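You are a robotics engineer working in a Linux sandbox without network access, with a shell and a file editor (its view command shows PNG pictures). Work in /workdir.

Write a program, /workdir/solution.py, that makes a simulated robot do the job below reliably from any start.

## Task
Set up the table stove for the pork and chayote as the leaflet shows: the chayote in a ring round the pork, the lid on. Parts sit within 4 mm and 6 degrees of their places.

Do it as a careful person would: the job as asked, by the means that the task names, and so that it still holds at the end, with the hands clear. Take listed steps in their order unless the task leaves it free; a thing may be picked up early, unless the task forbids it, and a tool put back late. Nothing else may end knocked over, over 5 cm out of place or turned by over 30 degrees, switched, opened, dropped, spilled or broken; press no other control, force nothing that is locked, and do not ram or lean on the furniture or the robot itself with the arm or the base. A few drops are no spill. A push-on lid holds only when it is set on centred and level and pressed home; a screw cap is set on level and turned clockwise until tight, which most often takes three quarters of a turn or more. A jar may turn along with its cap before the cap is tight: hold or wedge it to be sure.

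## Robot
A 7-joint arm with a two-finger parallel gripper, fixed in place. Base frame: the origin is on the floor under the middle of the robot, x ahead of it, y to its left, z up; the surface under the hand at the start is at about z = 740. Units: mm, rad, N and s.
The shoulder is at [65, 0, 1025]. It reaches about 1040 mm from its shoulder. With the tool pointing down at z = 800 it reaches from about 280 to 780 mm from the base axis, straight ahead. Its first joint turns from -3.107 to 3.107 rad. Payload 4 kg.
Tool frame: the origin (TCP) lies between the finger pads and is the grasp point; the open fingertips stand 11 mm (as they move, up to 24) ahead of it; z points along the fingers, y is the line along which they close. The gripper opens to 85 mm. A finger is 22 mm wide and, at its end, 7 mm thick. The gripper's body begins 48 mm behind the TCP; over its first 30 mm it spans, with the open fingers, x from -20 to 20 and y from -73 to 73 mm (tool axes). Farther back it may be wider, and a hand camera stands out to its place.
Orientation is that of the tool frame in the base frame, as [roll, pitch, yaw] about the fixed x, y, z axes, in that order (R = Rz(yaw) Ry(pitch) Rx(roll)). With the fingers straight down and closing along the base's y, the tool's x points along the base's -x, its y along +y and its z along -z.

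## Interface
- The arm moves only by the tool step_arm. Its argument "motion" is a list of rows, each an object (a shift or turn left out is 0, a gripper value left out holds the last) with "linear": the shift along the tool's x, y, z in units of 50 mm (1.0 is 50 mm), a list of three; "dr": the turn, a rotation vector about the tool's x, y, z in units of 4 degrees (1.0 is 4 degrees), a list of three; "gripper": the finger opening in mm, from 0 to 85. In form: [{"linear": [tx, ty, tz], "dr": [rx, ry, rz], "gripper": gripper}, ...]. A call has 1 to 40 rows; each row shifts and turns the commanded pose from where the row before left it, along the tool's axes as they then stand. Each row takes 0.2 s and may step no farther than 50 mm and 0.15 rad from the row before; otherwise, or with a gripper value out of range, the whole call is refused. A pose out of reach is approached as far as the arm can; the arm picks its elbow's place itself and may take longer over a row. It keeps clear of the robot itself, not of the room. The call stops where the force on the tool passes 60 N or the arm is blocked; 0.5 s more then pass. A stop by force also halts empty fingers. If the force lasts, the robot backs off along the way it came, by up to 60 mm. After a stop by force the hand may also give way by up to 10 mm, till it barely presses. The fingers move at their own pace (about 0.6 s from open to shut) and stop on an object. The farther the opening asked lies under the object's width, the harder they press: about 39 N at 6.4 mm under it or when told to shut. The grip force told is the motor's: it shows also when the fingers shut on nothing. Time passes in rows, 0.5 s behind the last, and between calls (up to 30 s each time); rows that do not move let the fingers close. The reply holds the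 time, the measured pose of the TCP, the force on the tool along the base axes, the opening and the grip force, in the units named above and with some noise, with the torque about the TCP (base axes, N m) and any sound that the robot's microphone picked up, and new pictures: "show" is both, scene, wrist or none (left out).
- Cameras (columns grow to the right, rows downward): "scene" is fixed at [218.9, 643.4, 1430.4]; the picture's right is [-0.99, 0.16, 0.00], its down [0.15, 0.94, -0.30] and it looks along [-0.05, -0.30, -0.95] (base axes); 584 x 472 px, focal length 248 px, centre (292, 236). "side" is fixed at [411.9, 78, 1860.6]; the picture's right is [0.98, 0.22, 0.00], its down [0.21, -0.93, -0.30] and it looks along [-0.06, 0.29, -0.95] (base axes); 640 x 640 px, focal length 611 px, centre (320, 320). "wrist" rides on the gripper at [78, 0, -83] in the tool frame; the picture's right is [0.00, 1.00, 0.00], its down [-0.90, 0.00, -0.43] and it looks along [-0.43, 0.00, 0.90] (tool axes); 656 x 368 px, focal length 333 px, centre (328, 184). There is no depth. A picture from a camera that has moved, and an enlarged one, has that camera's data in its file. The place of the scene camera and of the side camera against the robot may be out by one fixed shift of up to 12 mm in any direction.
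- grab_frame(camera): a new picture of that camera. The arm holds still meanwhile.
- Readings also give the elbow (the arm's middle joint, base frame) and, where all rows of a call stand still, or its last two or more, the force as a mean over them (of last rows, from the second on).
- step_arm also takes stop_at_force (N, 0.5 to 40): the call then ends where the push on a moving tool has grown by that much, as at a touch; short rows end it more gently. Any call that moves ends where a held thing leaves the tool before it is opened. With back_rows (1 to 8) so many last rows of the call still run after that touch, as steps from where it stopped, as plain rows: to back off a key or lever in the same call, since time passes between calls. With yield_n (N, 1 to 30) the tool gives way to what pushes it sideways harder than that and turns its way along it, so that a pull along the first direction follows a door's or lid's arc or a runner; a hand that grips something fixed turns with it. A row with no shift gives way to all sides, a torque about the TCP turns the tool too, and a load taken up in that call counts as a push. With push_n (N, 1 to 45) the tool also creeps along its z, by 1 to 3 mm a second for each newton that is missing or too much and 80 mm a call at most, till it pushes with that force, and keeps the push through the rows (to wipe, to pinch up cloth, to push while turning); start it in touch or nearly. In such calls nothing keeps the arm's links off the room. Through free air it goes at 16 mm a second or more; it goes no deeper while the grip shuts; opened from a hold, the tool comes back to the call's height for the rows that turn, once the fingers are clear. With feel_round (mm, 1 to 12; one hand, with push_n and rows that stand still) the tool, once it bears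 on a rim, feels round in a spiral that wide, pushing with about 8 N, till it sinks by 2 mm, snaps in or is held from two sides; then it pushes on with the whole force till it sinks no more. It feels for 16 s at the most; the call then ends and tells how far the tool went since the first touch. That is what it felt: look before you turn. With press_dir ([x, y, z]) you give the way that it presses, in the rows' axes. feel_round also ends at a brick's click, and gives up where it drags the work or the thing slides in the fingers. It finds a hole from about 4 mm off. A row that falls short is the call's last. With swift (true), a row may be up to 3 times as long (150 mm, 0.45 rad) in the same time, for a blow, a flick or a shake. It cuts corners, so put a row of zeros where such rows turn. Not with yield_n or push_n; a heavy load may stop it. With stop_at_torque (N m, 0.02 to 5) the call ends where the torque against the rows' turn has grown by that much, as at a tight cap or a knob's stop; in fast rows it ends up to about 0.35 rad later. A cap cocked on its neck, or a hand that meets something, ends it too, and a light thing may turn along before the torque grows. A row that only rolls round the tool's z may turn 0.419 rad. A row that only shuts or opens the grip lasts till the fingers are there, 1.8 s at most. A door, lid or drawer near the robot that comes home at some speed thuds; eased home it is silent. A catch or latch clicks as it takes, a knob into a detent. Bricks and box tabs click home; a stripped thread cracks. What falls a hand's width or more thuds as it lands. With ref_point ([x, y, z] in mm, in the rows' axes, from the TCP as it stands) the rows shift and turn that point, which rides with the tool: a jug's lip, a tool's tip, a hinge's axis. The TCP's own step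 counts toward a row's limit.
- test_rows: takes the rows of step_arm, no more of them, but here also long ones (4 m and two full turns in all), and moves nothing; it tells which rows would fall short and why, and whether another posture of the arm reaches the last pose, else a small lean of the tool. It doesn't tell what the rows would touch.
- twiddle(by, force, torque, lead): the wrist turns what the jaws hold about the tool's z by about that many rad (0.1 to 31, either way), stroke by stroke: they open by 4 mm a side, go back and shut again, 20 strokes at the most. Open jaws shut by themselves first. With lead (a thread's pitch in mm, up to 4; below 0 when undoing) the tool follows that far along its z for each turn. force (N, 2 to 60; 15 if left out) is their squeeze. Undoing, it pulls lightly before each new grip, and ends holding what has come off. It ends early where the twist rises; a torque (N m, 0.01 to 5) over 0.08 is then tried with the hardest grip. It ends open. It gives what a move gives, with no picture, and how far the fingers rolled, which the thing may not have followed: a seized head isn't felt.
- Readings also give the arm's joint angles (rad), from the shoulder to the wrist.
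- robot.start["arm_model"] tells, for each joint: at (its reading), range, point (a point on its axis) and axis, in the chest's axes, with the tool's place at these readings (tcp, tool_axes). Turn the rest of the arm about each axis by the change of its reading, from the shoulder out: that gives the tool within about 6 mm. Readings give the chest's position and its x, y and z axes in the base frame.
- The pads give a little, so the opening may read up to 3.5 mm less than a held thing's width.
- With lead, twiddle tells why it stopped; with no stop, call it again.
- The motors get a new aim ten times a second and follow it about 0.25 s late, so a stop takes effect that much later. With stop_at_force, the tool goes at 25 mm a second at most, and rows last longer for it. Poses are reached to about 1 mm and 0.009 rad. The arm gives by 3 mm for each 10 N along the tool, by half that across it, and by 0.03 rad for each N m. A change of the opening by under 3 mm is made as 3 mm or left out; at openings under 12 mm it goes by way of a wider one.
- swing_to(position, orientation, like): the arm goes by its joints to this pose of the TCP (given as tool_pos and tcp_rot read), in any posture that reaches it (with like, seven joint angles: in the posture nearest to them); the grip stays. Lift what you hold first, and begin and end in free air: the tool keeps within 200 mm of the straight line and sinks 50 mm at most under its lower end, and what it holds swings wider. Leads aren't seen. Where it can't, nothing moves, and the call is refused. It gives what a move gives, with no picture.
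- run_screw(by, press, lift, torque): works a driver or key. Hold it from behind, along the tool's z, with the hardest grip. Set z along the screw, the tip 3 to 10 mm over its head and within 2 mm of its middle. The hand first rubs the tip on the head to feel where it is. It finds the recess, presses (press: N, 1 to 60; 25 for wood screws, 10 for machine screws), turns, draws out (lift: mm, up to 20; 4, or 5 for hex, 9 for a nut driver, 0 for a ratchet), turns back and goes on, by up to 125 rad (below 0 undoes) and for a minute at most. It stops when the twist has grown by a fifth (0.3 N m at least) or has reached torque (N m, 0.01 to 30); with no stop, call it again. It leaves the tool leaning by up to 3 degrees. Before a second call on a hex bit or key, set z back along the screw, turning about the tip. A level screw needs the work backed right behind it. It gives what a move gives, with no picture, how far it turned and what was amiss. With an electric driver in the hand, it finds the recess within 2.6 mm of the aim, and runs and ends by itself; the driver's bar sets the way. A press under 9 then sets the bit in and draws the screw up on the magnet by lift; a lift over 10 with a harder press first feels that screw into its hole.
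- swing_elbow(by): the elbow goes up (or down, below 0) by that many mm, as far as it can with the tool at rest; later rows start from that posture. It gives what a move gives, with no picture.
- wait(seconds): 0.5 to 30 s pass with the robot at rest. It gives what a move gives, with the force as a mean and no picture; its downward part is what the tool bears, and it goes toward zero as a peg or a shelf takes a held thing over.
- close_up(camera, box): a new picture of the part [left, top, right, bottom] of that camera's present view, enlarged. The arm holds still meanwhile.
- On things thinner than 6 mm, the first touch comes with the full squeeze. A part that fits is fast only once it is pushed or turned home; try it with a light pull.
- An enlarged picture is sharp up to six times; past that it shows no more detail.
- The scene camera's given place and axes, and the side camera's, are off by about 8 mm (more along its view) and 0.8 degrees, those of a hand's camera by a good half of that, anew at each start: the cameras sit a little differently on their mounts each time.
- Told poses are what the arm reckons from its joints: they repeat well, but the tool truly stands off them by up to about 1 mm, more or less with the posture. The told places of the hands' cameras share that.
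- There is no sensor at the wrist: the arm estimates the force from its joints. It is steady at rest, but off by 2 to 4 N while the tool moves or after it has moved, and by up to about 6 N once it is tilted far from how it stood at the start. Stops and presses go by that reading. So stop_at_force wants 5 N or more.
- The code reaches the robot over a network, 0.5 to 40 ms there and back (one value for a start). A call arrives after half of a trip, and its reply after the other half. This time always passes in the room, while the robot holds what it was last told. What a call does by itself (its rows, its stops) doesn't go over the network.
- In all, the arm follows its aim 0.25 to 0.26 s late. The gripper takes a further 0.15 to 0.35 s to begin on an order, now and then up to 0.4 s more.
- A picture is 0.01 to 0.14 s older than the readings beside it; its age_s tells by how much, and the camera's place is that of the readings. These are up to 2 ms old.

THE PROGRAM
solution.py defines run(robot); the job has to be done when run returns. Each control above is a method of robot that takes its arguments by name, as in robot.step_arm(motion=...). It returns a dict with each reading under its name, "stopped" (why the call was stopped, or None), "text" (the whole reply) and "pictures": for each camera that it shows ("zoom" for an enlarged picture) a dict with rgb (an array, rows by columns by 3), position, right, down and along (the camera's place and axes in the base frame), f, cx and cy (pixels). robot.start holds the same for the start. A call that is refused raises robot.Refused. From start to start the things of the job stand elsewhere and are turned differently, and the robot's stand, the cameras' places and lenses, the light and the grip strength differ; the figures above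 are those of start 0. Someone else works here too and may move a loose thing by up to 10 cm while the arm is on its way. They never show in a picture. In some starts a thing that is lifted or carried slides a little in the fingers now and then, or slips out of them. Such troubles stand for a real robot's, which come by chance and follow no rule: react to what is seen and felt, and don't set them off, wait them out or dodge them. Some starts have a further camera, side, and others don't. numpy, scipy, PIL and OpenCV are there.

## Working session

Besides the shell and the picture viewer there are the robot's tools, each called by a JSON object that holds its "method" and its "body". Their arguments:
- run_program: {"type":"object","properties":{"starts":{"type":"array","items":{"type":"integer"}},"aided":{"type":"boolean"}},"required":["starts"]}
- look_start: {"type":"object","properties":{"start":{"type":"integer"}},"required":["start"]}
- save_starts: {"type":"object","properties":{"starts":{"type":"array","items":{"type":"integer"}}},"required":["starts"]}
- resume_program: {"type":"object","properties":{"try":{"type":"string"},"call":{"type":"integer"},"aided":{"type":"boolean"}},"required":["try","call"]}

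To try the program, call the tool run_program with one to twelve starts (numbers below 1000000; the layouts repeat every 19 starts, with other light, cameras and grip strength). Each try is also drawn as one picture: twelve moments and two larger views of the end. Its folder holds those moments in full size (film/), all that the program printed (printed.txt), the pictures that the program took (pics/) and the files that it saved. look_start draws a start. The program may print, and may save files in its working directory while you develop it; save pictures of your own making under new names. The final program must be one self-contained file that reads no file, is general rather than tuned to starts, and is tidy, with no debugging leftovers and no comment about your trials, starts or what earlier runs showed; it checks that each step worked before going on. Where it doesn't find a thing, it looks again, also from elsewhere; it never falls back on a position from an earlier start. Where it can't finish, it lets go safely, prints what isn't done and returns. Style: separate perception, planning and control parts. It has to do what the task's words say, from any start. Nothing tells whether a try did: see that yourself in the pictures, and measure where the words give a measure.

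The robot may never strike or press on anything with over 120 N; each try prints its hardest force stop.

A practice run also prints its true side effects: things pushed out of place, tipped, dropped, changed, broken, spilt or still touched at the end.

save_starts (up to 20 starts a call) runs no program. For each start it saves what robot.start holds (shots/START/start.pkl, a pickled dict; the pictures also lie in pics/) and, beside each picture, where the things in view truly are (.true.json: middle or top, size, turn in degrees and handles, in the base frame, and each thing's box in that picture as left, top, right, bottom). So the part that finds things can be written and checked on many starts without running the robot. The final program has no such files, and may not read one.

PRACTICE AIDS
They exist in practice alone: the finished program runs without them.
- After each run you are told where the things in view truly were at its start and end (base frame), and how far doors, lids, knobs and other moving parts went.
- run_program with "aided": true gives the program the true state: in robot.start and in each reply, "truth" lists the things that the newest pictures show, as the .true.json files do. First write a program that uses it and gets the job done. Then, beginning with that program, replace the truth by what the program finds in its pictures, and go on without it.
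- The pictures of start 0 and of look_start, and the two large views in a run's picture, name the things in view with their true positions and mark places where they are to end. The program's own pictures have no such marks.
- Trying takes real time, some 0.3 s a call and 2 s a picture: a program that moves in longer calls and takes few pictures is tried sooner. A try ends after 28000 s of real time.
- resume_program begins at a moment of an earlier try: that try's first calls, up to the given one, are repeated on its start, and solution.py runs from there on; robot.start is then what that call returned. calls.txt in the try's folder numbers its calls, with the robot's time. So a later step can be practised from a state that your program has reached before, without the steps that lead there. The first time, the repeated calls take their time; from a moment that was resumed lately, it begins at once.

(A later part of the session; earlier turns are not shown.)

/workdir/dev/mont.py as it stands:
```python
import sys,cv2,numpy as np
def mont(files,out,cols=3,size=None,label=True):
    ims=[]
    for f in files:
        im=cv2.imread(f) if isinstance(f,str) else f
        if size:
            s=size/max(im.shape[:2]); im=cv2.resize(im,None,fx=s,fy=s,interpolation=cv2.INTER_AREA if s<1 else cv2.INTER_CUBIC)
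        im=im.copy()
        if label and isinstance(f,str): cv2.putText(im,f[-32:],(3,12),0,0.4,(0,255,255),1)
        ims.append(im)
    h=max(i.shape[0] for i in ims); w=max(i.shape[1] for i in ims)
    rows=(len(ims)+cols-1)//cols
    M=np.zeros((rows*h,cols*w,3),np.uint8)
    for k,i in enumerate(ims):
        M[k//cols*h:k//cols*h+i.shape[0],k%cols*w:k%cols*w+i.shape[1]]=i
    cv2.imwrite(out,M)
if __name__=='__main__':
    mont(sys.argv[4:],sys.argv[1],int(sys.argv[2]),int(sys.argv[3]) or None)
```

```bash
cd /workdir; cat dev/core.py; echo ------; cat dev/measure.py; echo ------; cat dev/lib.py
```

```text
import cv2
import numpy as np
from scipy.spatial import ConvexHull
from scipy.spatial.transform import Rotation

def pose(shift=(0, 0, 0), turn=(0, 0, 0)):
    T = np.eye(4)
    T[:3, :3] = Rotation.from_rotvec(turn).as_matrix()
    T[:3, 3] = shift
    return T
def flat(x, y, z, yaw=0.0):
    return pose((x, y, z), (0, 0, np.radians(yaw)))
def apply(T, points):
    return np.asarray(points, float) @ T[:3, :3].T + T[:3, 3]
inv = np.linalg.inv
def box(x0, x1, y0, y1, z0, z1):
    return np.array([(x, y, z) for x in (x0, x1) for y in (y0, y1) for z in (z0, z1)], float)
def soft_box(x0, x1, y0, y1, z0, z1, r):
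    return np.vstack([box(x0, x1, y0 + r, y1 - r, z0 + r, z1 - r), box(x0 + r, x1 - r, y0, y1, z0 + r, z1 - r), box(x0 + r, x1 - r, y0 + r, y1 - r, z0, z1)])
def circle(r, z, x=0.0, n=48):
    a = np.arange(n) * 2 * np.pi / n
    return np.c_[x + r * np.cos(a), r * np.sin(a), np.full(n, z)]
def lathe(profile, x=0.0, n=32):
    return np.vstack([circle(r, z, x, n) for r, z in profile])

class Shape:
    def __init__(self, solids, loops=(), step=5.0, screens=None):
        self.verts = np.vstack(list(solids) + list(loops))
        edges, first = [], 0
        for points in solids:
            hull = ConvexHull(points)
            for i, others in enumerate(hull.neighbors):
                for j in others[others > i]:
                    n1, n2 = hull.equations[i, :3], hull.equations[j, :3]
                    if n1 @ n2 < 0.9999:
                        a, b = np.intersect1d(hull.simplices[i], hull.simplices[j])
                        edges.append((first + a, first + b, n1, n2))
            first += len(points)
        for points in loops:
            n = len(points)
            edges += [(first + i, first + (i + 1) % n, np.zeros(3), np.zeros(3)) for i in range(n if n > 2 else 1)]
            first += n
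        rows = []
        for a, b, n1, n2 in edges:
            length = np.linalg.norm(self.verts[b] - self.verts[a])
            n = max(1, round(length / step))
            rows += [(a, b, (k + 0.5) / n, 1 / n, *n1, *n2) for k in range(n)]
        rows = np.array(rows)
        self.a, self.b, self.s = rows[:, 0].astype(int), rows[:, 1].astype(int), rows[:, 2:3]
        self.points = self.verts[self.a] * (1 - self.s) + self.verts[self.b] * self.s
        self.spans = (self.verts[self.b] - self.verts[self.a]) * rows[:, 3:4]
        self.n1, self.n2 = rows[:, 4:7], rows[:, 7:10]
        self.planes = [np.unique(ConvexHull(p).equations.round(5), axis=0) for p in (solids if screens is None else screens)]
    def hides(self, points, eye, margin=-0.4):
        hidden = np.zeros(len(points), bool)
        for planes in self.planes:
            at_point = points @ planes[:, :3].T + planes[:, 3] - margin
            at_eye = planes[:, :3] @ eye + planes[:, 3] - margin
            slope = at_point - at_eye
            t = at_point / np.where(abs(slope) < 1e-9, 1e-9, slope)
            enter = np.where(slope >= 0, t, 0).max(1, initial=0)
            leave = np.where(slope < 0, t, 1).min(1, initial=1)
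            hidden |= enter < leave
        return hidden
    def contour(self, eye):
        sight = eye - self.points
        k = np.flatnonzero((sight * self.n1).sum(1) * (sight * self.n2).sum(1) <= 0)
        return k[~self.hides(self.points[k], eye)]
------
from lib import *
from core import *
def feat(v,wl=0.6):
    if not hasattr(v,'_f'):
        v._f=cv2.GaussianBlur(cv2.cvtColor(v.rgb.astype('f4')/255,cv2.COLOR_RGB2Lab),(0,0),0.7)
    return v._f*np.float32([wl,1,1])
FING=Shape([box(-12,12,41,75,-60,13),box(-12,12,-75,-41,-60,13)])
def match(v,sh,T,rng,wl,keep=None):
    k=sh.contour(apply(inv(T),v.C))
    if keep is not None: k=k[keep(sh.points[k])]
    X=apply(T,sh.points[k]); u=v.proj(X)
    Tt=np.eye(4); Tt[:3,:3]=v.e['R']; Tt[:3,3]=v.e['p']
    ok=(u>4).all(1)&(u<[652,364]).all(1)&~FING.hides(apply(inv(Tt),X),apply(inv(Tt),v.C),2)&((X-v.C)@v.R[:,2]>30)
    k,X,u=k[ok],X[ok],u[ok]
    if len(k)<5: return None
    t=v.proj(X+sh.spans[k]@T[:3,:3].T)-u; L=np.linalg.norm(t,axis=1); t/=L[:,None]+1e-9; n=np.c_[-t[:,1],t[:,0]]
    sc=v.f/np.linalg.norm(X-v.C,axis=1).mean(); r=max(2.0,rng*sc); s=np.arange(-int(2*r*2),int(2*r*2)+1)*0.5
    F=feat(v,wl)
    pr=sum(cv2.remap(F,(u[:,None]+n[:,None]*s[None,:,None]+t[:,None]*o).astype('f4'),None,1,borderMode=cv2.BORDER_REPLICATE) for o in(-1.5,0,1.5))/3
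    g=np.linalg.norm(pr[:,2:]-pr[:,:-2],axis=2); s=s[1:-1]
    pk=(g[:,1:-1]>=g[:,2:])&(g[:,1:-1]>g[:,:-2])
    sco=pk*np.sqrt(g[:,1:-1])*np.exp(-.5*(s[1:-1]/r)**2); j=sco.argmax(1)+1; i=np.arange(len(j))
    off=s[j]+0.25*(g[i,j-1]-g[i,j+1])/np.minimum(g[i,j-1]-2*g[i,j]+g[i,j+1],-1e-6)*(sco.max(1)>0)
    w=np.minimum(g[i,j]/4,1)*(sco.max(1)>0)*np.sqrt(np.minimum(L/sc/4,1))
    return k,u+n*off[:,None],n,w,sc
def measure(make,th,sets,rngs=(4,3,2,1,0.7,0.5),wl=0.6,dof=(0,1,5),keep=None,prior=0.02):
    th=np.array(th,float); Ts=[T for T,_ in sets]; nd=len(dof)
    for rng in rngs:
        so,lo,kw=make(th); sh=Shape(so,lo,**kw)
        M=[(q,v,match(v,sh,Ts[q],rng,wl,keep)) for q,(_,vs) in enumerate(sets) for v in vs]; M=[m for m in M if m[2] is not None]
        def upd(x):
            out=[]
            for q,T in enumerate(Ts):
                d=np.zeros(6); d[list(dof)]=x[len(th)+q*nd:len(th)+q*nd+nd]; out.append(T@pose(d[:3],d[3:]/50))
            return out
        def res(x):
            so,lo,_=make(th+x[:len(th)]); Vv=np.vstack(list(so)+list(lo)); P=Vv[sh.a]*(1-sh.s)+Vv[sh.b]*sh.s; T2=upd(x)
            return np.concatenate([((v.proj(apply(T2[q],P[k]))-u)*n).sum(1)*w/sc for q,v,(k,u,n,w,sc) in M]+[x*prior*np.r_[np.ones(len(th))*10,np.ones(len(x)-len(th))]])
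        r=least_squares(res,np.zeros(len(th)+nd*len(Ts)),loss='cauchy',f_scale=max(.25,rng/3),max_nfev=15)
        Ts=upd(r.x); th=th+r.x[:len(th)]
    print('med',np.median(abs(r.fun)).round(3),'th',th.round(1).tolist())
    for T in Ts: print('  ',T[:3,3],Rot.from_matrix(T[:3,:3]).as_euler('xyz',degrees=True))
    so,lo,kw=make(th); return th,Ts,Shape(so,lo,**kw)
def draw(v,sh,T,size=480):
    k=sh.contour(apply(inv(T),v.C)); u=v.proj(apply(T,sh.points[k])); uu=np.clip(u,0,[656,368]); lo=uu.min(0)-8; hi=uu.max(0)+8; s=size/(hi-lo).max()
    im=cv2.warpAffine(v.bgr,np.array([[s,0,-lo[0]*s],[0,s,-lo[1]*s]]),(size,size),flags=cv2.INTER_CUBIC)
    for p in (u-lo)*s:
        if abs(p).max()<5000: cv2.circle(im,(int(round(p[0])),int(round(p[1]))),1,(0,0,255),-1)
    return im
------
import numpy as np,cv2,pickle,sys
from scipy.spatial.transform import Rotation as Rot
from scipy.optimize import least_squares
from mont import mont
np.set_printoptions(suppress=True,precision=2,linewidth=170)
class V:
    def __init__(s,e,k,d=np.zeros(6)):
        p=e['pictures'][k]; s.e=e; s.tag=e['tag']; s.kind=k; s.enc=p['rgb']
        s.R0=np.array([p['right'],p['down'],p['along']]).T; s.C0=np.array(p['position'],float)
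        s.f=p['f']; s.c=np.array([p['cx'],p['cy']])-0.5; s.set(d)
    def set(s,d):
        s.R=s.R0@Rot.from_rotvec(d[3:6]).as_matrix(); s.C=s.C0+s.R0@d[:3]
    @property
    def rgb(s): return cv2.imdecode(s.enc,1)
    @property
    def bgr(s): return s.rgb[...,::-1].copy()
    def proj(s,X):
        x=(np.asarray(X,float)-s.C)@s.R; return x[...,:2]/x[...,2:]*s.f+s.c
    def ray(s,u):
        u=(np.asarray(u,float)-s.c)/s.f; r=np.concatenate([u,np.ones(u.shape[:-1]+(1,))],-1)@s.R.T
        return r/np.linalg.norm(r,axis=-1,keepdims=True)
def load(run,d=np.zeros(6)):
    L=pickle.load(open(f'/workdir/runs/{run}/log.pkl','rb'))
    return [V(e,k,d) for e in L for k in e['pictures'] if k in('wrist','zoom')]
def Rz(d): return Rot.from_euler('z',d,degrees=True).as_matrix()
def handeye(W,extra=False):
    sift=cv2.SIFT_create(1500,contrastThreshold=0.02); F=[]
    m=np.full((368,656),255,np.uint8); m[235:,:235]=0; m[235:,425:]=0
    for v in W:
        k,de=sift.detectAndCompute(cv2.cvtColor(v.rgb,cv2.COLOR_RGB2GRAY),m); F.append((np.array([x.pt for x in k])-0.25,de))
    M=[]; bf=cv2.BFMatcher()
    for i in range(len(W)):
        for j in range(i+1,min(len(W),i+14)):
            if np.linalg.norm(W[i].C-W[j].C)<30: continue
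            g=[(a.queryIdx,a.trainIdx) for a,b in bf.knnMatch(F[i][1],F[j][1],k=2) if a.distance<0.7*b.distance]
            if g: g=np.array(g); M.append([i,j,F[i][0][g[:,0]],F[j][0][g[:,1]]])
    def res(d,split=False):
        for v in W:
            v.set(d)
            if extra: v.f=333.1+d[6]
        out=[]
        for i,j,a,b in M:
            if extra:
                a=a+(a-W[i].c)*d[7]*((a-W[i].c)**2).sum(1,keepdims=True)/333**2
                b=b+(b-W[i].c)*d[7]*((b-W[i].c)**2).sum(1,keepdims=True)/333**2
            ra,rb=W[i].ray(a),W[j].ray(b); t=W[j].C-W[i].C
            na,nb=np.cross(t,ra),np.cross(t,rb)
            out.append(333*(na*rb).sum(1)/np.sqrt((na**2).sum(1)+(nb**2).sum(1)))
        return out if split else np.concatenate(out)
    d=np.zeros(8 if extra else 6)
    for th in (12,3,1):
        for mm,r in zip(M,res(d,True)): k=abs(r)<th; mm[2]=mm[2][k]; mm[3]=mm[3][k]
        r=least_squares(res,d,loss='cauchy',f_scale=th/4,x_scale='jac'); d=r.x
        print(len(r.fun),np.median(abs(r.fun)).round(3),d[:3],np.degrees(d[3:6]),d[6:].tolist())
    return d
D6=np.array([-3.688215652903901, -1.608771501223313, -6.019340662777538, 0.005613197081486029, 0.0014172328715170615, -0.002457181362162395])
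D7=np.array([0.6245881653431519, -1.019168845669892, -0.5055675079450636, -0.003553155783608862, -0.0040498232899788345, 0.001489937496369321])
def tri(obs):
    A=np.zeros((3,3)); b=np.zeros(3)
    for v,u in obs:
        r=v.ray(u); P=np.eye(3)-np.outer(r,r); A+=P; b+=P@v.C
    X=np.linalg.solve(A,b); return X,max(np.linalg.norm(v.proj(X)-u) for v,u in obs)
def plane(v,O,ex,ey,xr,yr,s=4,gam=0.7,grid=10):
    x,y=np.meshgrid(np.arange(xr[0],xr[1],1/s),np.arange(yr[1],yr[0],-1/s))
    X=O+x[...,None]*ex+y[...,None]*ey
    im=cv2.remap(v.bgr,v.proj(X).astype('f4'),None,cv2.INTER_CUBIC); im=(255*(im/255)**gam).astype('u1')
    for k in range(int(np.ceil(xr[0]/grid))*grid,xr[1],grid):
        c=int(round((k-xr[0])*s)); im[::4,c]=(0,0,255) if k%50==0 else (0,220,220)
        if k%20==0: cv2.putText(im,str(k),(c-8,10),0,0.35,(255,0,0),1)
    for k in range(int(np.floor(yr[0]/grid))*grid+grid,yr[1],grid):
        c=int(round((yr[1]-k)*s)); im[c,::4]=(0,0,255) if k%50==0 else (0,220,220)
        if k%20==0: cv2.putText(im,str(k),(0,c+4),0,0.35,(255,0,0),1)
    return im
def debias(S):
    b=np.mean([v.C0-v.e['p']-v.e['R']@[76.9,0,-82.9] for v in S if v.kind=='wrist'],0); print('bias',b)
    for v in S: v.C0=v.C0-b; v.C=v.C-b
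    return S
```

```bash
cd /workdir; cat dev/m1.py; echo -----; cat dev/m2.py; echo ----; tail -n +62 solution.py; cat shots/0/pics/000_scene.true.json | head -c 1500
```

```text
from measure import *
A=load('006_start1',D6); B=load('007_start3',D7)
def G(S,tag,kind): return [v for v in S if v.tag==tag and v.kind==kind]
def rect(x0,x1,y0,y1,z): return np.array([[x0,y0,z],[x1,y0,z],[x1,y1,z],[x0,y1,z]],float)
ims=[]
def stove(t):
    h,w,zb,x1,zw,rw,rp,zp,bx0,bx1,by0,by1,bz,sy,sz,zf=t
    return [box(-50-w,-50+w,-w,w,zb,h),box(30,x1,-w,w,zb,zw)],[rect(-50-w,-50+w,-w,w,h),circle(rw,h,-50,72),circle(rp,zp,-50,24),rect(bx0,bx1,by0,by1,bz),np.array([[80,sy,sz],[112,sy,sz]])],dict(screens=[box(-50-w,-50+w,-w,w,zb,h),box(30,x1,-w,w,zb,28)])
th,Ts,sh=measure(stove,[82,92.5,5,142.5,32,73,14,88,80,112,-83,-71,56,68,29,70],[(flat(551,230,740,-89),A[:10]),(flat(575,111,740,-90),B[:11])])
ims+=[draw(A[i],sh,Ts[0]) for i in (2,8)]
def cover(t):
    wx,wy,h,x0,x1,hy,hz,r=t
    return [box(-wx,wx,-wy,wy,0,h),soft_box(x0,x1,-hy,hy,h-1,hz,r)],[rect(-wx,wx,-wy,wy,h)],{}
th,Ts,sh=measure(cover,[49,92.5,50,12,26,25,64,2],[(flat(418,-306,750,101),G(A,'cover0','zoom'))],keep=lambda P:~((P[:,0]<-45)&(P[:,2]<2)))
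ims+=[draw(A[i],sh,Ts[0]) for i in (150,160)]
def sup(t):
    ro,ri,zr,w,r0,r1,zt,zb,b0,b1,c1=t
    arm=[box(r0,r1,-w,w,zb,zt),np.array([(r,y,z) for y in(-w,w) for r,z in((b0,zr),(b1,zr),(c1,zb+1),(r0,zb+1))])]
    return [apply(flat(0,0,0,45+90*k),a) for k in range(4) for a in arm]+[lathe([(ro,0),(ro,zr)],n=64)],[circle(ri,zr)],dict(step=3)
th,Ts,sh=measure(sup,[71,31,3,2.5,38,88,42,34,44,64,66],[(flat(361,-65,750,-90),G(A,'support0','zoom'))],wl=1)
ims+=[draw(A[i],sh,Ts[0]) for i in (103,115)]
def bur(t): return [lathe([(t[0],0),(t[1],t[2]),(t[1],t[3]),(t[4],t[5])])],[circle(t[4],t[5],n=32)],{}
th,Ts,sh=measure(bur,[26,27.5,11,13,24.5,16],[(flat(609,-289,750),G(A,'burner0','zoom'))],dof=(0,1),rngs=(2,1,1,.5,.5))
ims+=[draw(A[i],sh,Ts[0]) for i in (128,)]
X=pose(turn=(-np.pi/2,0,0))
def can(t):
    R,y1,y0,r2,y2,r3,y3,rc,yc,rs,ys,o0,o1,w0,w1=t
    return [apply(X,lathe(p)) for p in([(R,y1),(R,y0),(r2,y2),(r3,y3)],[(rc,y3),(rc,yc)],[(rs,yc),(rs,ys)])],[apply(X,circle(R,y,n=32)) for y in (o0,o1,w0,w1)],{}
th,Ts,sh=measure(can,[33,65.5,-32,27,-43,16,-50,16,-55,2.5,-65.5,-28,59,6,26],[(flat(352,468,783,-90),G(A,'gas0','zoom'))],dof=(0,2,5),rngs=(4,4,3,2,1,.7,.5))
ims+=[draw(A[i],sh,Ts[0]) for i in (15,19,27)]
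def pan(t):
    R,h,r1,z1,r0,hw,y0,y1,hz0,hz1,r,nw,nz0,nz1=t
    hs=[soft_box(-hw,hw,y0,y1,hz0,hz1,r),box(-nw,nw,y1,-108,nz0,nz1)]
    return [lathe([(r0,0),(r1,z1),(R,h)],n=64)]+hs,[circle(R,h,n=64)],{}
th,Ts,sh=measure(pan,[110,62,100,14,90,13,-245,-132,42,60,3,10,45,57],[(flat(470,616,750,-90)@flat(0,67.5,0),[A[i] for i in (0,10,11,12,14,16,18,20,26,28)]),(flat(469,525,750,-86)@flat(0,67.5,0),[B[i] for i in (11,12,17,9,10)])],wl=1)
ims+=[draw(A[11],sh,Ts[0])]+[draw(B[i],sh,Ts[1]) for i in (11,12)]
def lid(t):
    R,z,ri,zi,rk,k0,k1,c=t
    return [lathe([(rk-c,k0),(rk,k0+c),(rk,k1-c),(rk-c,k1)])],[circle(R,z,n=64),circle(ri,zi,n=64)],{}
k,_=tri([(B[36],(172,185)),(B[39],(252,46)),(B[42],(364,100))]); print(k)
k2,_=tri([(A[119],(655-308,367-197)),(A[120],(655-312,367-204))]); print(k2)
th,Ts,sh=measure(lid,[107,4,97,6,17,k[2]-756,k[2]-744,2],[(flat(*k[:2],750),G(B,'lid','zoom')+G(B,'knob','zoom')),(flat(*k2[:2],750),G(A,'lid0','wrist'))],dof=(0,1))
ims+=[draw(B[i],sh,Ts[0]) for i in (41,35,42)]
mont(ims,'/tmp/a.png',4)
-----
from measure import *
A=debias(load('006_start1',D6)); B=debias(load('007_start3',D7))
def G(S,tag,kind): return [v for v in S if v.tag==tag and v.kind==kind]
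ims=[]
X=pose(turn=(-np.pi/2,0,0))
def can(t):
    R,y1,y0,r2,y2,r3,y3,rc,yc,rs,ys,o0,o1,w0,w1,yd=t
    return [apply(X,lathe(p)) for p in([(R-.5,y1),(R,o1),(R,y0),(r2,y2),(r3,y3)],[(rc,yd),(rc,yc)],[(rs,yc),(rs,ys)])],[apply(X,circle(R,y,n=32)) for y in (o0,o1,w0,w1)],{}
th,Ts,sh=measure(can,[33,65.5,-28,29,-38,17,-47,16,-53,2.5,-65.5,-27,58,3,28,-49],[(flat(352,468,783,-90),G(A,'gas0','zoom'))],dof=(0,2,5),rngs=(2,1.5,1,1,.7,.5))
ims+=[draw(A[i],sh,Ts[0]) for i in (19,)]
def lid(t):
    R,z,ri,zi,rk,k0,k1,c=t
    return [lathe([(rk-c,k0),(rk,k0+c),(rk,k1-c),(rk-c,k1)])],[circle(R,z,n=64),circle(ri,zi,n=64)],{}
th,Ts,sh=measure(lid,[112,8,100.6,10.6,17.6,37.8,51.7,2.5],[(flat(556,-178,750),G(B,'lid','zoom')+G(B,'knob','zoom')),(flat(562.3,-88,750),G(A,'lid0','wrist'))],dof=(0,1),rngs=(3,2,1,1,.7))
ims+=[draw(B[i],sh,Ts[0]) for i in (41,)]
ang=np.arange(90)*np.pi/45; N=np.c_[np.cos(ang),np.sin(ang)]
def sil(v,c,kind):
    lab=feat(v,1); s=(lab[...,2]*.7-lab[...,1]*.7)/(lab[...,0]+16) if kind=='c' else lab[...,1]/(lab[...,0]+16)
    m=(s>(0.13 if kind=='c' else 0.13)).astype('u1'); m=cv2.morphologyEx(m,cv2.MORPH_OPEN,np.ones((3,3)))
    n,l=cv2.connectedComponents(m); u=v.proj(c).astype(int); P=np.argwhere(l==l[u[1],u[0]])[:,::-1]
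    return (P@N.T).max(0)+0.3
def fitshape(V0,sets,kind,reg,r0):
    O=[(q,v,sil(v,T[:3,3],kind)) for q,(T,vs) in enumerate(sets) for v in vs]
    def res(x):
        Vv=x[:-4].reshape(-1,3); Ts=[sets[0][0]@flat(*x[-4:-2],0,x[-2]),sets[1][0]@flat(*-x[-4:-2],0,-x[-2])]; out=[]
        for q,v,h in O:
            sc=v.f/np.linalg.norm(v.C-Ts[q][:3,3]); out.append(((v.proj(apply(Ts[q],Vv))@N.T).max(0)-h)/sc+x[-1]*(r0>0))
        return np.concatenate(out+[reg*(Vv-V0).ravel()])
    x=np.r_[V0.ravel(),0,0,0,r0]
    for fs in (2,.5,.25): r=least_squares(res,x,loss='cauchy',f_scale=fs,max_nfev=25); x=r.x
    print(np.median(abs(r.fun)),x[-4:]); Vv=x[:-4].reshape(-1,3); Vv=Vv[np.sort(ConvexHull(Vv).vertices)]; print(Vv.round(1).tolist(),Vv.min(0),Vv.max(0))
    return Vv,[sets[0][0]@flat(*x[-4:-2],0,x[-2]),sets[1][0]@flat(*-x[-4:-2],0,-x[-2])]
C0=np.array([[-20,-14,-14],[21,-16,-14],[15,14,-14],[-16,16,-14],[-14,-10,14],[6,-11,14],[15,-4,14],[12,10,14],[-12,11,14.]])
Vc,Ts=fitshape(C0,[(flat(376,328,764),G(A,'chayote0','zoom')),(flat(376,181,764),G(A,'chayote6','zoom'))],'c',.05,0)
sh=Shape([Vc],step=1.5); ims+=[draw(A[i],sh,Ts[0]) for i in (33,41)]+[draw(A[55],sh,Ts[1])]
print(np.unique(ConvexHull(Vc).equations.round(2),axis=0))
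P0=np.vstack([soft_box(-18,18,-13.5,13.5,-8.5,8.5,4),[[0,14,0],[0,-14,0],[0,0,8.5],[18.5,0,0],[-18.5,0,0]]])
Vp,Ts=fitshape(P0,[(flat(307,78,758.5,46),G(A,'pork0','zoom')),(flat(312,132,758.5),G(A,'pork1','zoom'))],'p',.1,0)
sh=Shape([Vp],step=1.5); ims+=[draw(A[71],sh,Ts[0])]+[draw(A[93],sh,Ts[1])]
np.savez('food.npz',c=Vc,p=Vp)
im=cv2.imread('above.png')
def ov(Vv,r,th,yaw,col):
    P=apply(flat(r*np.cos(np.radians(th)),r*np.sin(np.radians(th)),0,yaw),Vv)[:,:2]*[2.92,-2.92]+[670,501]
    cv2.polylines(im,[np.round(P[ConvexHull(P).vertices]*16).astype('i4')],True,col,1,cv2.LINE_AA,4)
for th in range(0,360,45): ov(Vc,67.5,th,th+90,(0,0,255))
for th in (90,210,330): ov(Vp,26.7,th,th+90,(0,255,0))
cv2.imwrite('/tmp/b.png',cv2.resize(im[240:760,410:930],None,fx=2,fy=2,interpolation=cv2.INTER_CUBIC))
mont(ims,'/tmp/a.png',4,360)
----
        o=s.go(p,R,show='wrist',rest=2)
        if rad: s.zoom(o['pictures']['wrist'],T,rad)
        return o
    def find(s,name,i=0): return [t for t in s.truth if name in t['name']][i]
def tip(g): return np.sqrt(57**2-(g/2-5.2)**2)-32.3
def run(robot):
    a=Arm(robot)
    def show(n,i=0):
        if n=='lid': return
        t=a.find(n,i); c=np.array(t['centre']); print('   TRUTH',n,c,t['yaw'],'tilt',t['tilt'],t['foot_top_z'],'in stove',(S.T@(c-O)).round(1),round(t['yaw']-sy,1),'in tool',(a.R.T@(c-a.p)).round(1))
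    def xfer(n,i,c,yaw,g,gyaw,w,op,cl,dc,dyaw,rel,roll=0,pitch=0,zt=1000):
        a.tag=n
        R=down(yaw+gyaw,pitch,roll); p=c+Rz(yaw)@g-R[:,2]*tip(w)
        a.go([*p[:2],zt],R,g=op,quiet=True); a.go(p+[0,0,50],R,quiet=True); a.go(p+[0,0,12],R,stop_at_force=8,quiet=True); a.go(p,R,stop_at_force=8,show='wrist')
        for q in cl: a.grip(q)
        a.go(a.p+[0,0,30],R,step=6,rest=3,show='wrist'); show(n,i)
        a.go([*p[:2],zt],R,step=20,quiet=True)
        R=down(sy+dyaw+gyaw,pitch,roll); p=O+S@dc+Rz(sy+dyaw)@g-R[:,2]*tip(w)
        a.go([*p[:2],zt],R,step=25,ang=.08,quiet=True); a.go(p+[0,0,45],R,step=15,rest=3,show='wrist'); show(n,i)
        a.go(p+[0,0,14],R,stop_at_force=8,quiet=True); a.go(p-[0,0,12],R,step=2,stop_at_force=6,show='wrist'); show(n,i)
        a.grip(rel,show='wrist'); show(n,i)
        a.go(a.p+[0,0,40],step=8,quiet=True); a.go([*p[:2],zt],show='both',quiet=True); show(n,i)
    try:
        sy=-89.4; S=Rz(sy); O=np.array([551.4,229.4,740])
        xfer('gas',0,np.array([352,467.6,783]),-90.4,[0,12,-4],90,66,85,[64,0],[96,-1,44],0,72)
        xfer('cover',0,np.array([418.3,-305.85,750]),101.1,[19,0,52.5],90,14,40,[0],[93.5,0,32],0,30)
        xfer('support',0,np.array([361.3,-65.1,750]),-90,[37,37,18],45,6,30,[0],[-50,0,70],0,22)
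        xfer('burner',0,np.array([609.35,-289,750]),-90,[0,0,3],180,55,75,[0],[-50,0,80],0,63)
        xfer('deep pan',0,np.array([537.7,614.6,750]),-90.4,[0,-147,36],90,26,50,[0],[-50,0,112],-50,45,zt=1020)
        for i,th,roll,cl in ((0,270,0,[28,25,22]),(1,0,7,[24]),(2,90,12,[0])):
            t=a.find('chayote',i)
            xfer('chayote',i,np.array(t['centre']),t['yaw'],[-1,0,-4],-4 if th!=90 else 176,27,37,cl,[-50+67.5*np.cos(np.radians(th)),67.5*np.sin(np.radians(th)),116+14],th+90,32,roll=-roll if th==90 else roll,zt=1020)
        for i,th,cl in ((0,90,[38,35,32]),(1,210,[33])):
            t=a.find('pork',i)
            xfer('pork',i,np.array(t['centre']),t['yaw'],[0,0,-5],-90 if i==0 else 90,36,46,cl,[-50+27*np.cos(np.radians(th)),27*np.sin(np.radians(th)),116+8.5],th+90,41,zt=1020)
        xfer('lid',0,np.array([562.2,-88.1,750]),-90,[0,0,35],180,35,55,[0],[-50,0,165],0,50,zt=1060)
    finally: a.save()
    print(' \n'*1500)
{"time_s": 0.0, "things": [{"name": "table stove", "centre": [347.0, 575.0, 784.0], "size": [285.0, 199.0, 88.0], "yaw": -40.0, "tilt": 0, "foot_top_z": [740.0, 828.0], "box": [168, 242, 301, 369]}, {"name": "gas cartridge", "centre": [48.0, 615.0, 783.0], "size": [66.0, 131.0, 66.0], "yaw": -45.0, "tilt": 2, "foot_top_z": [749.0, 817.0], "box": [329, 274, 373, 325]}, {"name": "cartridge cover", "centre": [572.0, 73.0, 777.0], "size": [98.0, 185.0, 64.0], "yaw": -29.0, "tilt": 3, "foot_top_z": [740.0, 814.0], "box": [119, 116, 185, 179]}, {"name": "stove pan support", "centre": [434.0, 199.0, 771.0], "size": [142.0, 142.0, 42.0], "yaw": 28.0, "tilt": 0, "foot_top_z": [750.0, 792.0], "box": [168, 148, 225, 199]}, {"name": "brass burner head", "centre": [684.0, 215.0, 758.0], "size": [55.0, 55.0, 16.0], "yaw": 13.0, "tilt": 0, "foot_top_z":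 [750.0, 766.0], "box": [106, 183, 127, 202]}, {"name": "small deep pan", "centre": [26.0, 804.0, 781.0], "size": [220.0, 355.0, 62.0], "yaw": -45.0, "tilt": 0, "foot_top_z": [750.0, 812.0], "box": [319, 309, 426, 472]}, {"name": "raw chayote piece", "centre": [149.0, 562.0, 764.0], "size": [42.0, 33.0, 28.0], "yaw": -48.0, "tilt": 0, "foot_top_z": [750.0, 778.0], "box": [304, 273, 319, 290]}, {"name": "raw chayote piece", "centre": [95.0, 488.0, 764.0], "size": [42.0, 33.0, 28.0], "yaw": 53.0, "tilt": 0, "foot_top_z": [750.0, 778.0], "box": [317, 245, 332, 259]}, {"name": "raw chayote piece", "centre": [175.0, 499.0, 764.0], "size": [42.0, 3
```

View /workdir/start0/pics/000_side.png

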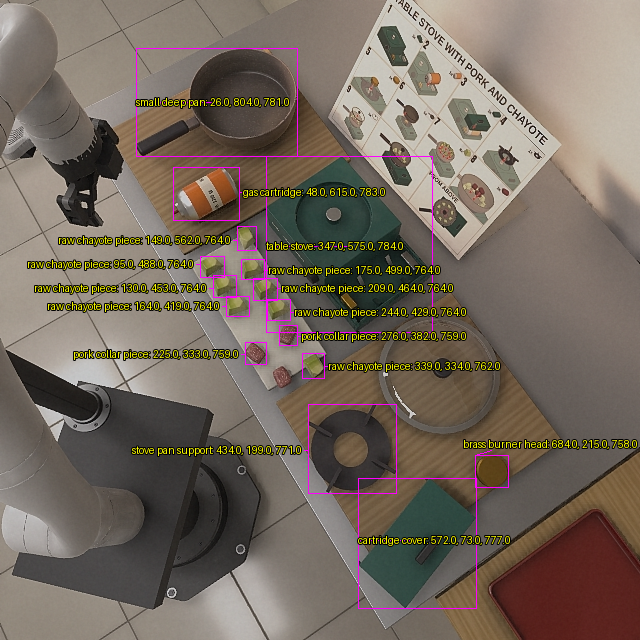

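View /workdir/dev/leafr.png

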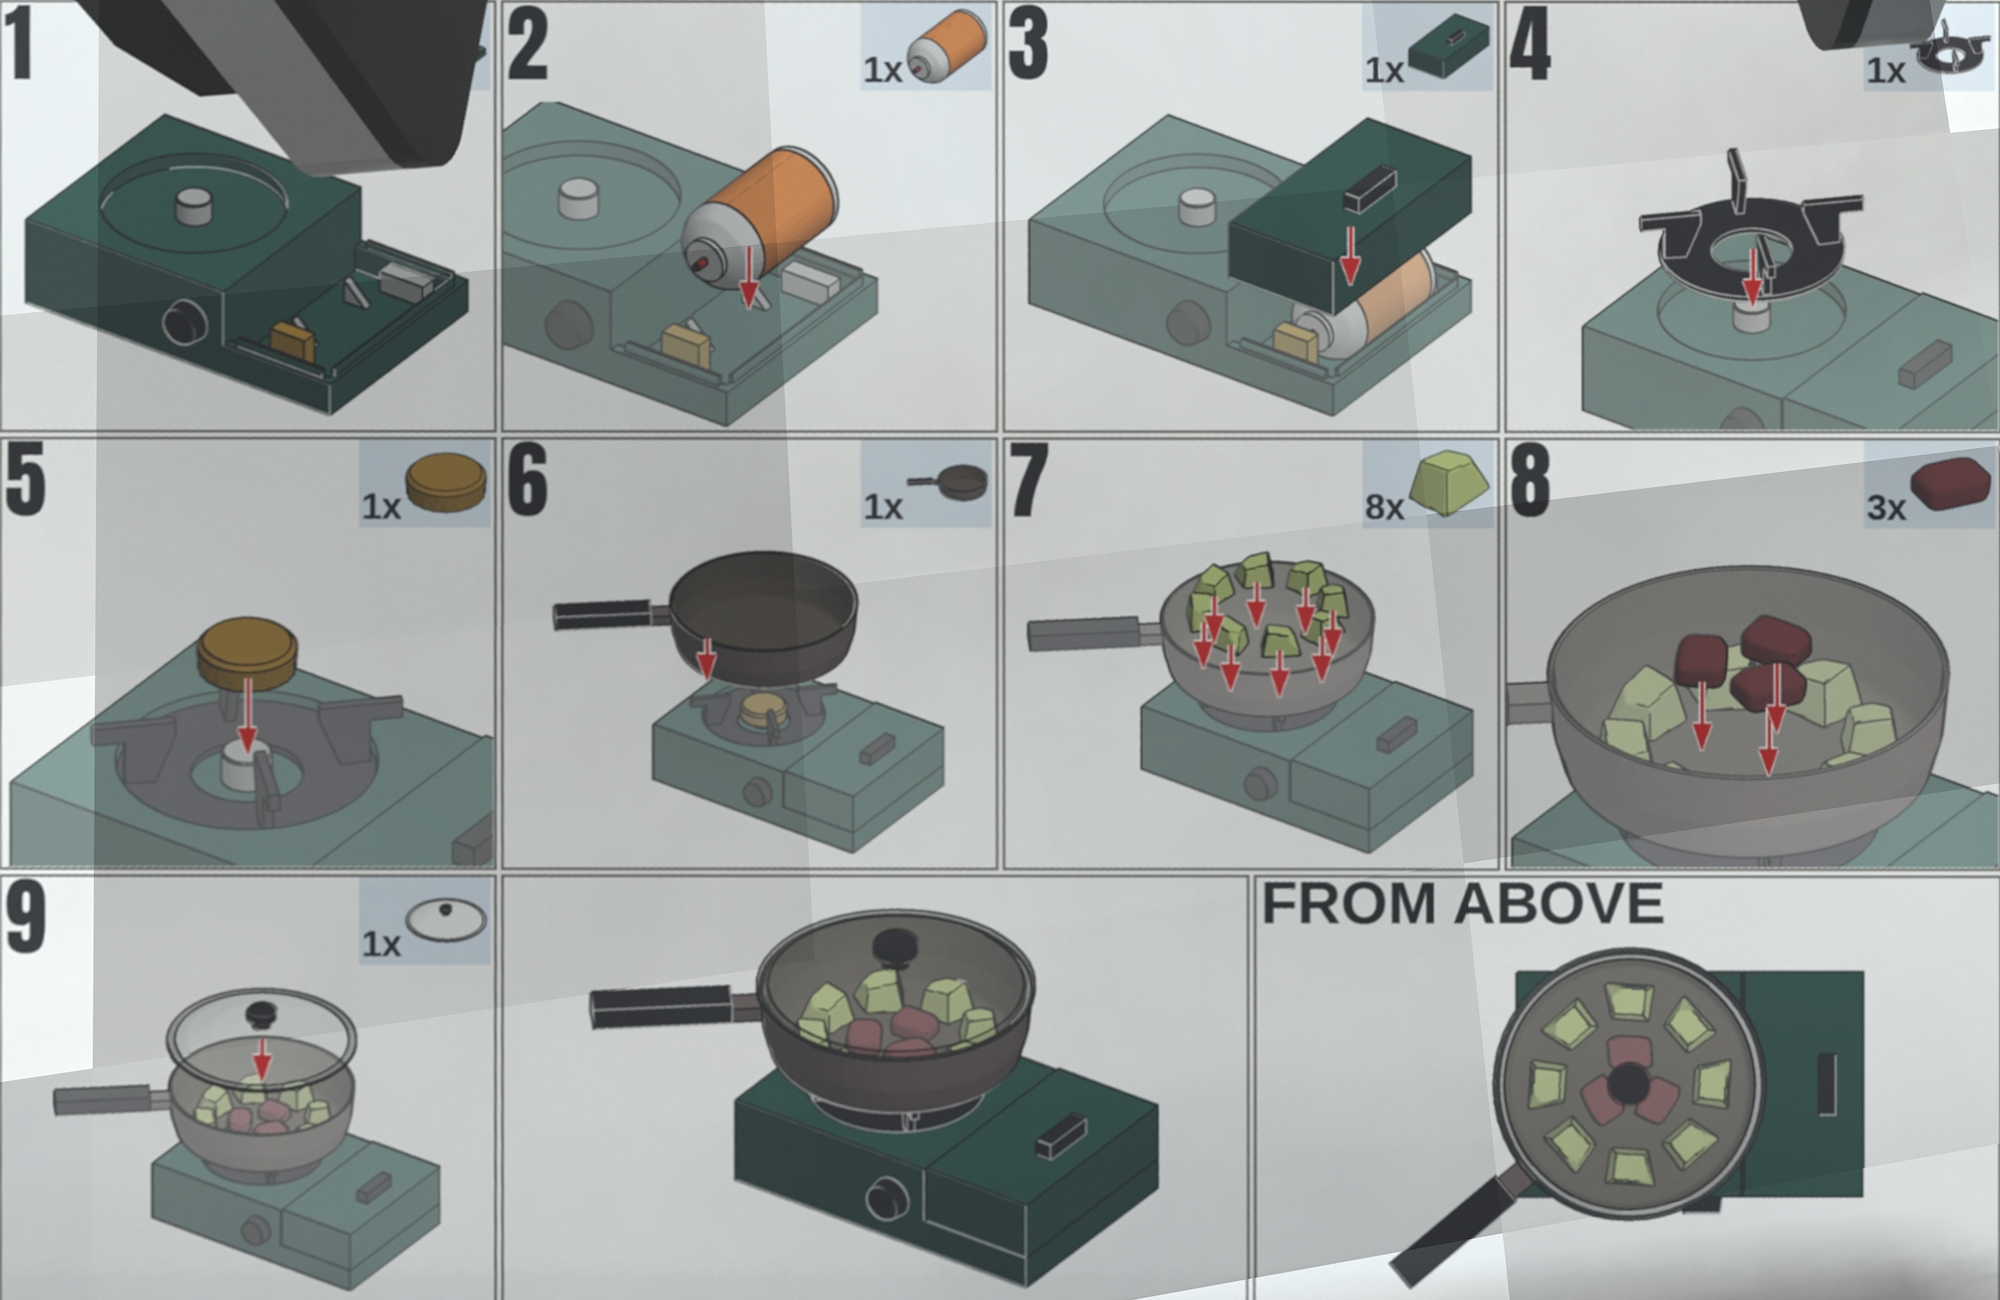

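```bash
cd /workdir; grep -v '^ *$' runs/008_start1/printed.txt | grep -A200 'chayote go' | cut -c1-230 | sed 's/ q \[.*\] t/ t/' | head -90; cat runs/008_start1/*.txt | grep -i -E 'side effect|broken' | head; ls runs/008_start1
```

```text
chayote go [375.  328.  784.1] err [-0.1  1.  42.4] [ 0.16 -0.59 -0.18] F [0.8, 0.6, 0.5] [0.06, 0.01, -0.02] gap 37.2 0.0 t 170.8
grip 28 28.0 0.1 [0.3, 0.6, -1.0] [0.07, -0.05, 0.17]
grip 25 25.2 0.1 [0.4, 0.7, -1.2] [0.04, -0.03, 0.16]
grip 22 22.0 0.1 [0.3, 0.7, -1.3] [0.06, -0.04, 0.18]
chayote go [374.6 327.7 857.1] err [ 0.4  0.7 -0.2] [ 0.04  0.23 -0.13] F [-0.2, 0.3, -1.3] [-0.03, -0.07, 0.06] gap 22.0 0.1 t 176.4
   TRUTH chayote [376. 328. 764.] 0.0 tilt 0 [750.0, 778.0] in stove [-100.4 -174.4   24. ] 89.4 in tool [ 1.4  0.4 92.9]
chayote go [483.4 279.7 935.1] err [-0.2  0.3  0.5] [-0.12 -0.08  0.07] F [-0.1, -0.6, 0.5] [0.16, 0.02, 0.03] gap 22.0 0.0 t 186.0
   TRUTH chayote [376. 328. 764.] 0.0 tilt 0 [750.0, 778.0] in stove [-100.4 -174.4   24. ] 89.4 in tool [-42.  110.1 171.3]
STOP stopped in row 14: the force on the tool changed by as much as was asked; the commanded pose now lies on the row's line, as far along as the tool got
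chayote go [483.4 279.7 878.1] err [1.3 0.2 3.7] [-0.21  0.33  0.01] F [2.0, 1.1, 2.9] [-0.04, 0.19, -0.06] gap 22.0 0.2 t 191.4
   TRUTH chayote [376. 328. 764.] 0.0 tilt 0 [750.0, 778.0] in stove [-100.4 -174.4   24. ] 89.4 in tool [-42.1 110.7 118.3]
grip 32 32.0 0.0 [1.3, -0.2, 0.8] [0.02, -0.04, 0.04]
   TRUTH chayote [376. 328. 764.] 0.0 tilt 0 [750.0, 778.0] in stove [-100.4 -174.4   24. ] 89.4 in tool [-42.2 110.3 117.8]
   TRUTH chayote [376. 328. 764.] 0.0 tilt 0 [750.0, 778.0] in stove [-100.4 -174.4   24. ] 89.4 in tool [-42.9 109.6 256.4]
chayote go [311.2 324.9 783.9] err [-0.   0.7  0.1] [ 0.04 -0.17  0.01] F [-0.7, 0.2, 1.0] [0.04, -0.09, 0.1] gap 37.2 0.1 t 205.0
grip 24 24.8 14.6 [0.2, 0.2, 1.0] [0.14, 0.0, 0.02]
STOP stopped in row 4: the held thing left the tool; the commanded pose is now the measured one
chayote go [311.3 325.6 814.1] err [-0.2  0.  -8.3] [ 0.2  -0.1   0.01] F [0.7, -0.1, -1.2] [0.16, 0.0, 0.23] gap 27.2 1.2 t 207.4
   TRUTH chayote [311. 331. 764.] 4.0 tilt 0 [750.0, 778.0] in stove [-104.1 -239.3   24. ] 93.4 in tool [ 0.2 -0.1 42.1]
chayote go [550.4 209.  934.9] err [ 0.2 -0.8  0.6] [-0.22 -0.27  0.08] F [0.9, 0.6, 0.6] [-0.05, -0.05, 0.03] gap 24.0 0.1 t 215.6
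   TRUTH chayote [311. 331. 764.] 4.0 tilt 0 [750.0, 778.0] in stove [-104.1 -239.3   24. ] 93.4 in tool [-247.2  -87.8  181.9]
STOP stopped in row 5: the force on the tool changed by as much as was asked; the commanded pose now lies on the row's line, as far along as the tool got
chayote go [550.4 209.  877.9] err [ 0.1  0.8 22.9] [ 0.02 -0.    0.08] F [0.4, -1.0, 1.2] [0.21, 0.12, 0.06] gap 24.0 0.0 t 219.2
   TRUTH chayote [311. 331. 764.] 4.0 tilt 0 [750.0, 778.0] in stove [-104.1 -239.3   24. ] 93.4 in tool [-246.1  -89.6  148.9]
grip 32 32.0 0.0 [0.9, 1.8, 1.8] [0.04, 0.26, 0.09]
   TRUTH chayote [311. 331. 764.] 4.0 tilt 0 [750.0, 778.0] in stove [-104.1 -239.3   24. ] 93.4 in tool [-246.2  -88.8  149.9]
   TRUTH chayote [311. 331. 764.] 4.0 tilt 0 [750.0, 778.0] in stove [-104.1 -239.3   24. ] 93.4 in tool [-245.7  -75.6  267.8]
chayote go [374.  274.2 783.6] err [-0.4 -0.   0. ] [ 0.01 -0.    0.28] F [0.9, -1.3, 0.9] [0.22, 0.25, 0.06] gap 37.2 0.1 t 234.2
grip 0 18.8 43.2 [-0.1, -0.9, 2.7] [0.18, 0.14, 0.0]
chayote go [373.7 274.2 814.3] err [ 0.5  0.2 -0.8] [ 0.01 -0.    0.28] F [0.5, -0.2, -2.4] [-0.02, 0.01, 0.1] gap 16.4 43.6 t 237.5
   TRUTH chayote [377. 280. 793.] -7.0 tilt 3 [778.0, 808.0] in stove [ -52.4 -173.9   53. ] 82.4 in tool [-1.6  1.7 21.3]
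chayote go [623.4 278.8 934.6] err [-0.6 -0.9  0. ] [ 0.11  0.   -0.11] F [0.9, 0.8, 0.4] [-0.01, 0.12, 0.16] gap 16.0 43.8 t 256.1
   TRUTH chayote [618. 280. 914.] 91.0 tilt 3 [899.0, 929.0] in stove [-49.9  67.1 174. ] 180.4 in tool [-1.8  0.5 21.2]
STOP stopped in row 4: the force on the tool changed by as much as was asked; the commanded pose now lies on the row's line, as far along as the tool got
chayote go [623.4 278.8 877.6] err [ 0.8  0.4 27.2] [-0.04 -0.73 -0.11] F [-2.0, 1.0, 2.0] [-0.33, -0.16, 0.16] gap 15.6 43.9 t 259.4
   TRUTH chayote [619. 282. 884.] 91.0 tilt 3 [869.0, 899.0] in stove [-51.9  68.1 144. ] 180.4 in tool [-2.5  1.2 21.4]
grip 32 32.0 0.2 [-2.0, 1.8, 2.1] [-0.29, -0.09, 0.05]
   TRUTH chayote [622. 281. 871.] 90.0 tilt 2 [857.0, 886.0] in stove [-50.9  71.1 131. ] 179.4 in tool [-1.2 -5.3 34.4]
   TRUTH chayote [622. 281. 871.] 90.0 tilt 2 [857.0, 886.0] in stove [-50.9  71.1 131. ] 179.4 in tool [ -2.5 -22.2 112.3]
pork go [307.   78.  777.2] err [ 0.  -0.2 -0. ] [-0.02  0.02  0.17] F [-0.2, 0.5, 0.9] [-0.04, -0.04, 0.11] gap 46.0 0.1 t 272.3
grip 38 38.0 0.1 [-0.1, 0.5, 0.8] [-0.04, -0.02, 0.11]
grip 35 35.6 7.8 [-0.2, 0.4, 1.3] [-0.04, -0.02, 0.11]
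grip 32 34.8 13.2 [-0.1, 0.7, 1.1] [-0.06, -0.02, 0.12]
pork go [307.   77.8 807.6] err [0.3 0.5 0. ] [-0.01 -0.15 -0.29] F [0.1, 0.1, -1.6] [0.1, 0.14, -0.04] gap 34.8 13.0 t 277.6
   TRUTH pork [307.  79. 788.] 44.0 tilt 0 [780.0, 797.0] in stove [ 147.8 -246.    48. ] 133.4 in tool [-0.7 -0.3 19.6]
pork go [577.9 279.7 927.7] err [ 0.3 -1.   0.3] [-0.09 -0.17 -0.08] F [-0.5, -0.1, 0.6] [0.11, -0.26, 0.03] gap 34.8 13.7 t 286.6
   TRUTH pork [578. 279. 909.] 89.0 tilt 0 [900.0, 917.0] in stove [-49.3  27.1 169. ] 178.4 in tool [-0.3 -0.3 19. ]
STOP stopped in row 10: the force on the tool changed by as much as was asked; the commanded pose now lies on the row's line, as far along as the tool got
pork go [577.9 279.7 870.7] err [-0.2 -0.1 13.7] [-0.2  -0.12  0.2 ] F [0.3, 0.0, 0.6] [0.04, 0.04, 0.16] gap 34.8 13.0 t 291.1
   TRUTH pork [577. 280. 866.] 89.0 tilt 0 [857.0, 874.0] in stove [-50.3  26.1 126. ] 178.4 in tool [-0.7 -0.5 18.4]
grip 41 40.8 0.0 [0.5, -0.1, 0.3] [0.05, 0.05, 0.15]
   TRUTH pork [578. 280. 866.] 89.0 tilt 0 [857.0, 874.0] in stove [-50.3  27.1 126. ] 178.4 in tool [ 0.2 -0.5 18.4]
   TRUTH pork [578. 280. 866.] 89.0 tilt 0 [857.0, 874.0] in stove [-50.3  27.1 126. ] 178.4 in tool [ -0.8  -1.6 153.9]
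pork go [312.  132.  777.2] err [-0.1  0.4 -0.1] [-0.11 -0.02 -0.33] F [0.4, -0.3, 1.2] [0.14, -0.06, 0.1] gap 45.6 0.1 t 303.9
grip 33 35.6 9.0 [0.4, 0.9, 1.3] [-0.06, -0.07, 0.07]
pork go [312.2 132.  807.4] err [0.1 0.3 0.2] [-0.11 -0.09  0.18] F [0.2, 0.3, -1.3] [-0.06, -0.2, 0.07] gap 35.6 9.0 t 307.4
   TRUTH pork [312. 132. 789.] 0.0 tilt 0 [780.0, 797.0] in stove [  94.9 -240.4   49. ] 89.4 in tool [-0.3 -0.3 18.6]
pork go [537.1 302.6 927.7] err [-0.5 -0.8 -0.7] [-0.2   0.12 -0.19] F [-0.1, 0.0, 0.6] [-0.08, 0.0, 0.06] gap 34.4 5.6 t 320.2
   TRUTH pork [537. 302. 908.] -155.0 tilt 1 [899.0, 917.0] in stove [-72.7 -13.6 168. ] -65.6 in tool [-0.  -0.5 19. ]
STOP stopped in row 10: the force on the tool changed by as much as was asked; the commanded pose now lies on the row's line, as far along as the tool got
pork go [537.1 302.6 870.7] err [-0.   1.2 13.5] [-0.17  0.07 -0.07] F [-0.1, 0.3, 0.0] [0.08, -0.15, 0.19] gap 34.4 5.3 t 324.6
   TRUTH pork [537. 304. 866.] -155.0 tilt 0 [857.0, 874.0] in stove [-74.7 -13.6 126. ] -65.6 in tool [-0.3 -0.1 18.2]
grip 41 40.8 0.0 [-0.2, 0.8, 0.7] [-0.02, -0.12, 0.16]
   TRUTH pork [538. 303. 866.] -156.0 tilt 0 [857.0, 874.0] in stove [-73.7 -12.6 126. ] -66.6 in tool [ 0.3 -0.3 18.3]
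   TRUTH pork [538. 303. 866.] -156.0 tilt 0 [857.0, 874.0] in stove [-73.7 -12.6 126. ] -66.6 in tool [-1.000e-01 -1.100e+00  1.547e+02]
lid go [562.2 -88.1 808.4] err [-0.4 -0.3  0.5] [-0.17  0.32  0.18] F [0.3, -0.8, 1.1] [0.04, -0.03, 0.08] gap 54.8 0.0 t 339.5
grip 0 36.0 43.7 [0.0, 0.3, 0.9] [0.03, 0.1, 0.2]
lid go [561.7 -88.3 838.9] err [ 0.2  0.2 -0.1] [-0.17  0.15 -0.1 ] F [-0.1, -0.7, -5.8] [0.04, -0.14, 0.05] gap 36.0 43.4 t 343.5
lid go [ 550.9  279.4 1008.4] err [ 0.5 -0.5  1.1] [ 0.   -0.09  0.16] F [0.5, -1.1, -2.3] [0.29, 0.01, 0.11] gap 36.0 43.7 t 352.3
STOP stopped in row 8: the force on the tool changed by as much as was asked; the commanded pose now lies on the row's line, as far along as the tool got
lid go [550.9 279.4 951.4] err [ 0.1 -0.5 15.6] [-0.23  0.2  -0.3 ] F [-0.3, -0.4, -2.9] [0.0, -0.12, 0.03] gap 36.0 43.7 t 356.5
grip 50 49.6 0.1 [0.1, 0.3, 0.8] [-0.09, -0.03, -0.09]
calls.txt
film
film.png
log.pkl
pics
printed.txt
solution.py
```

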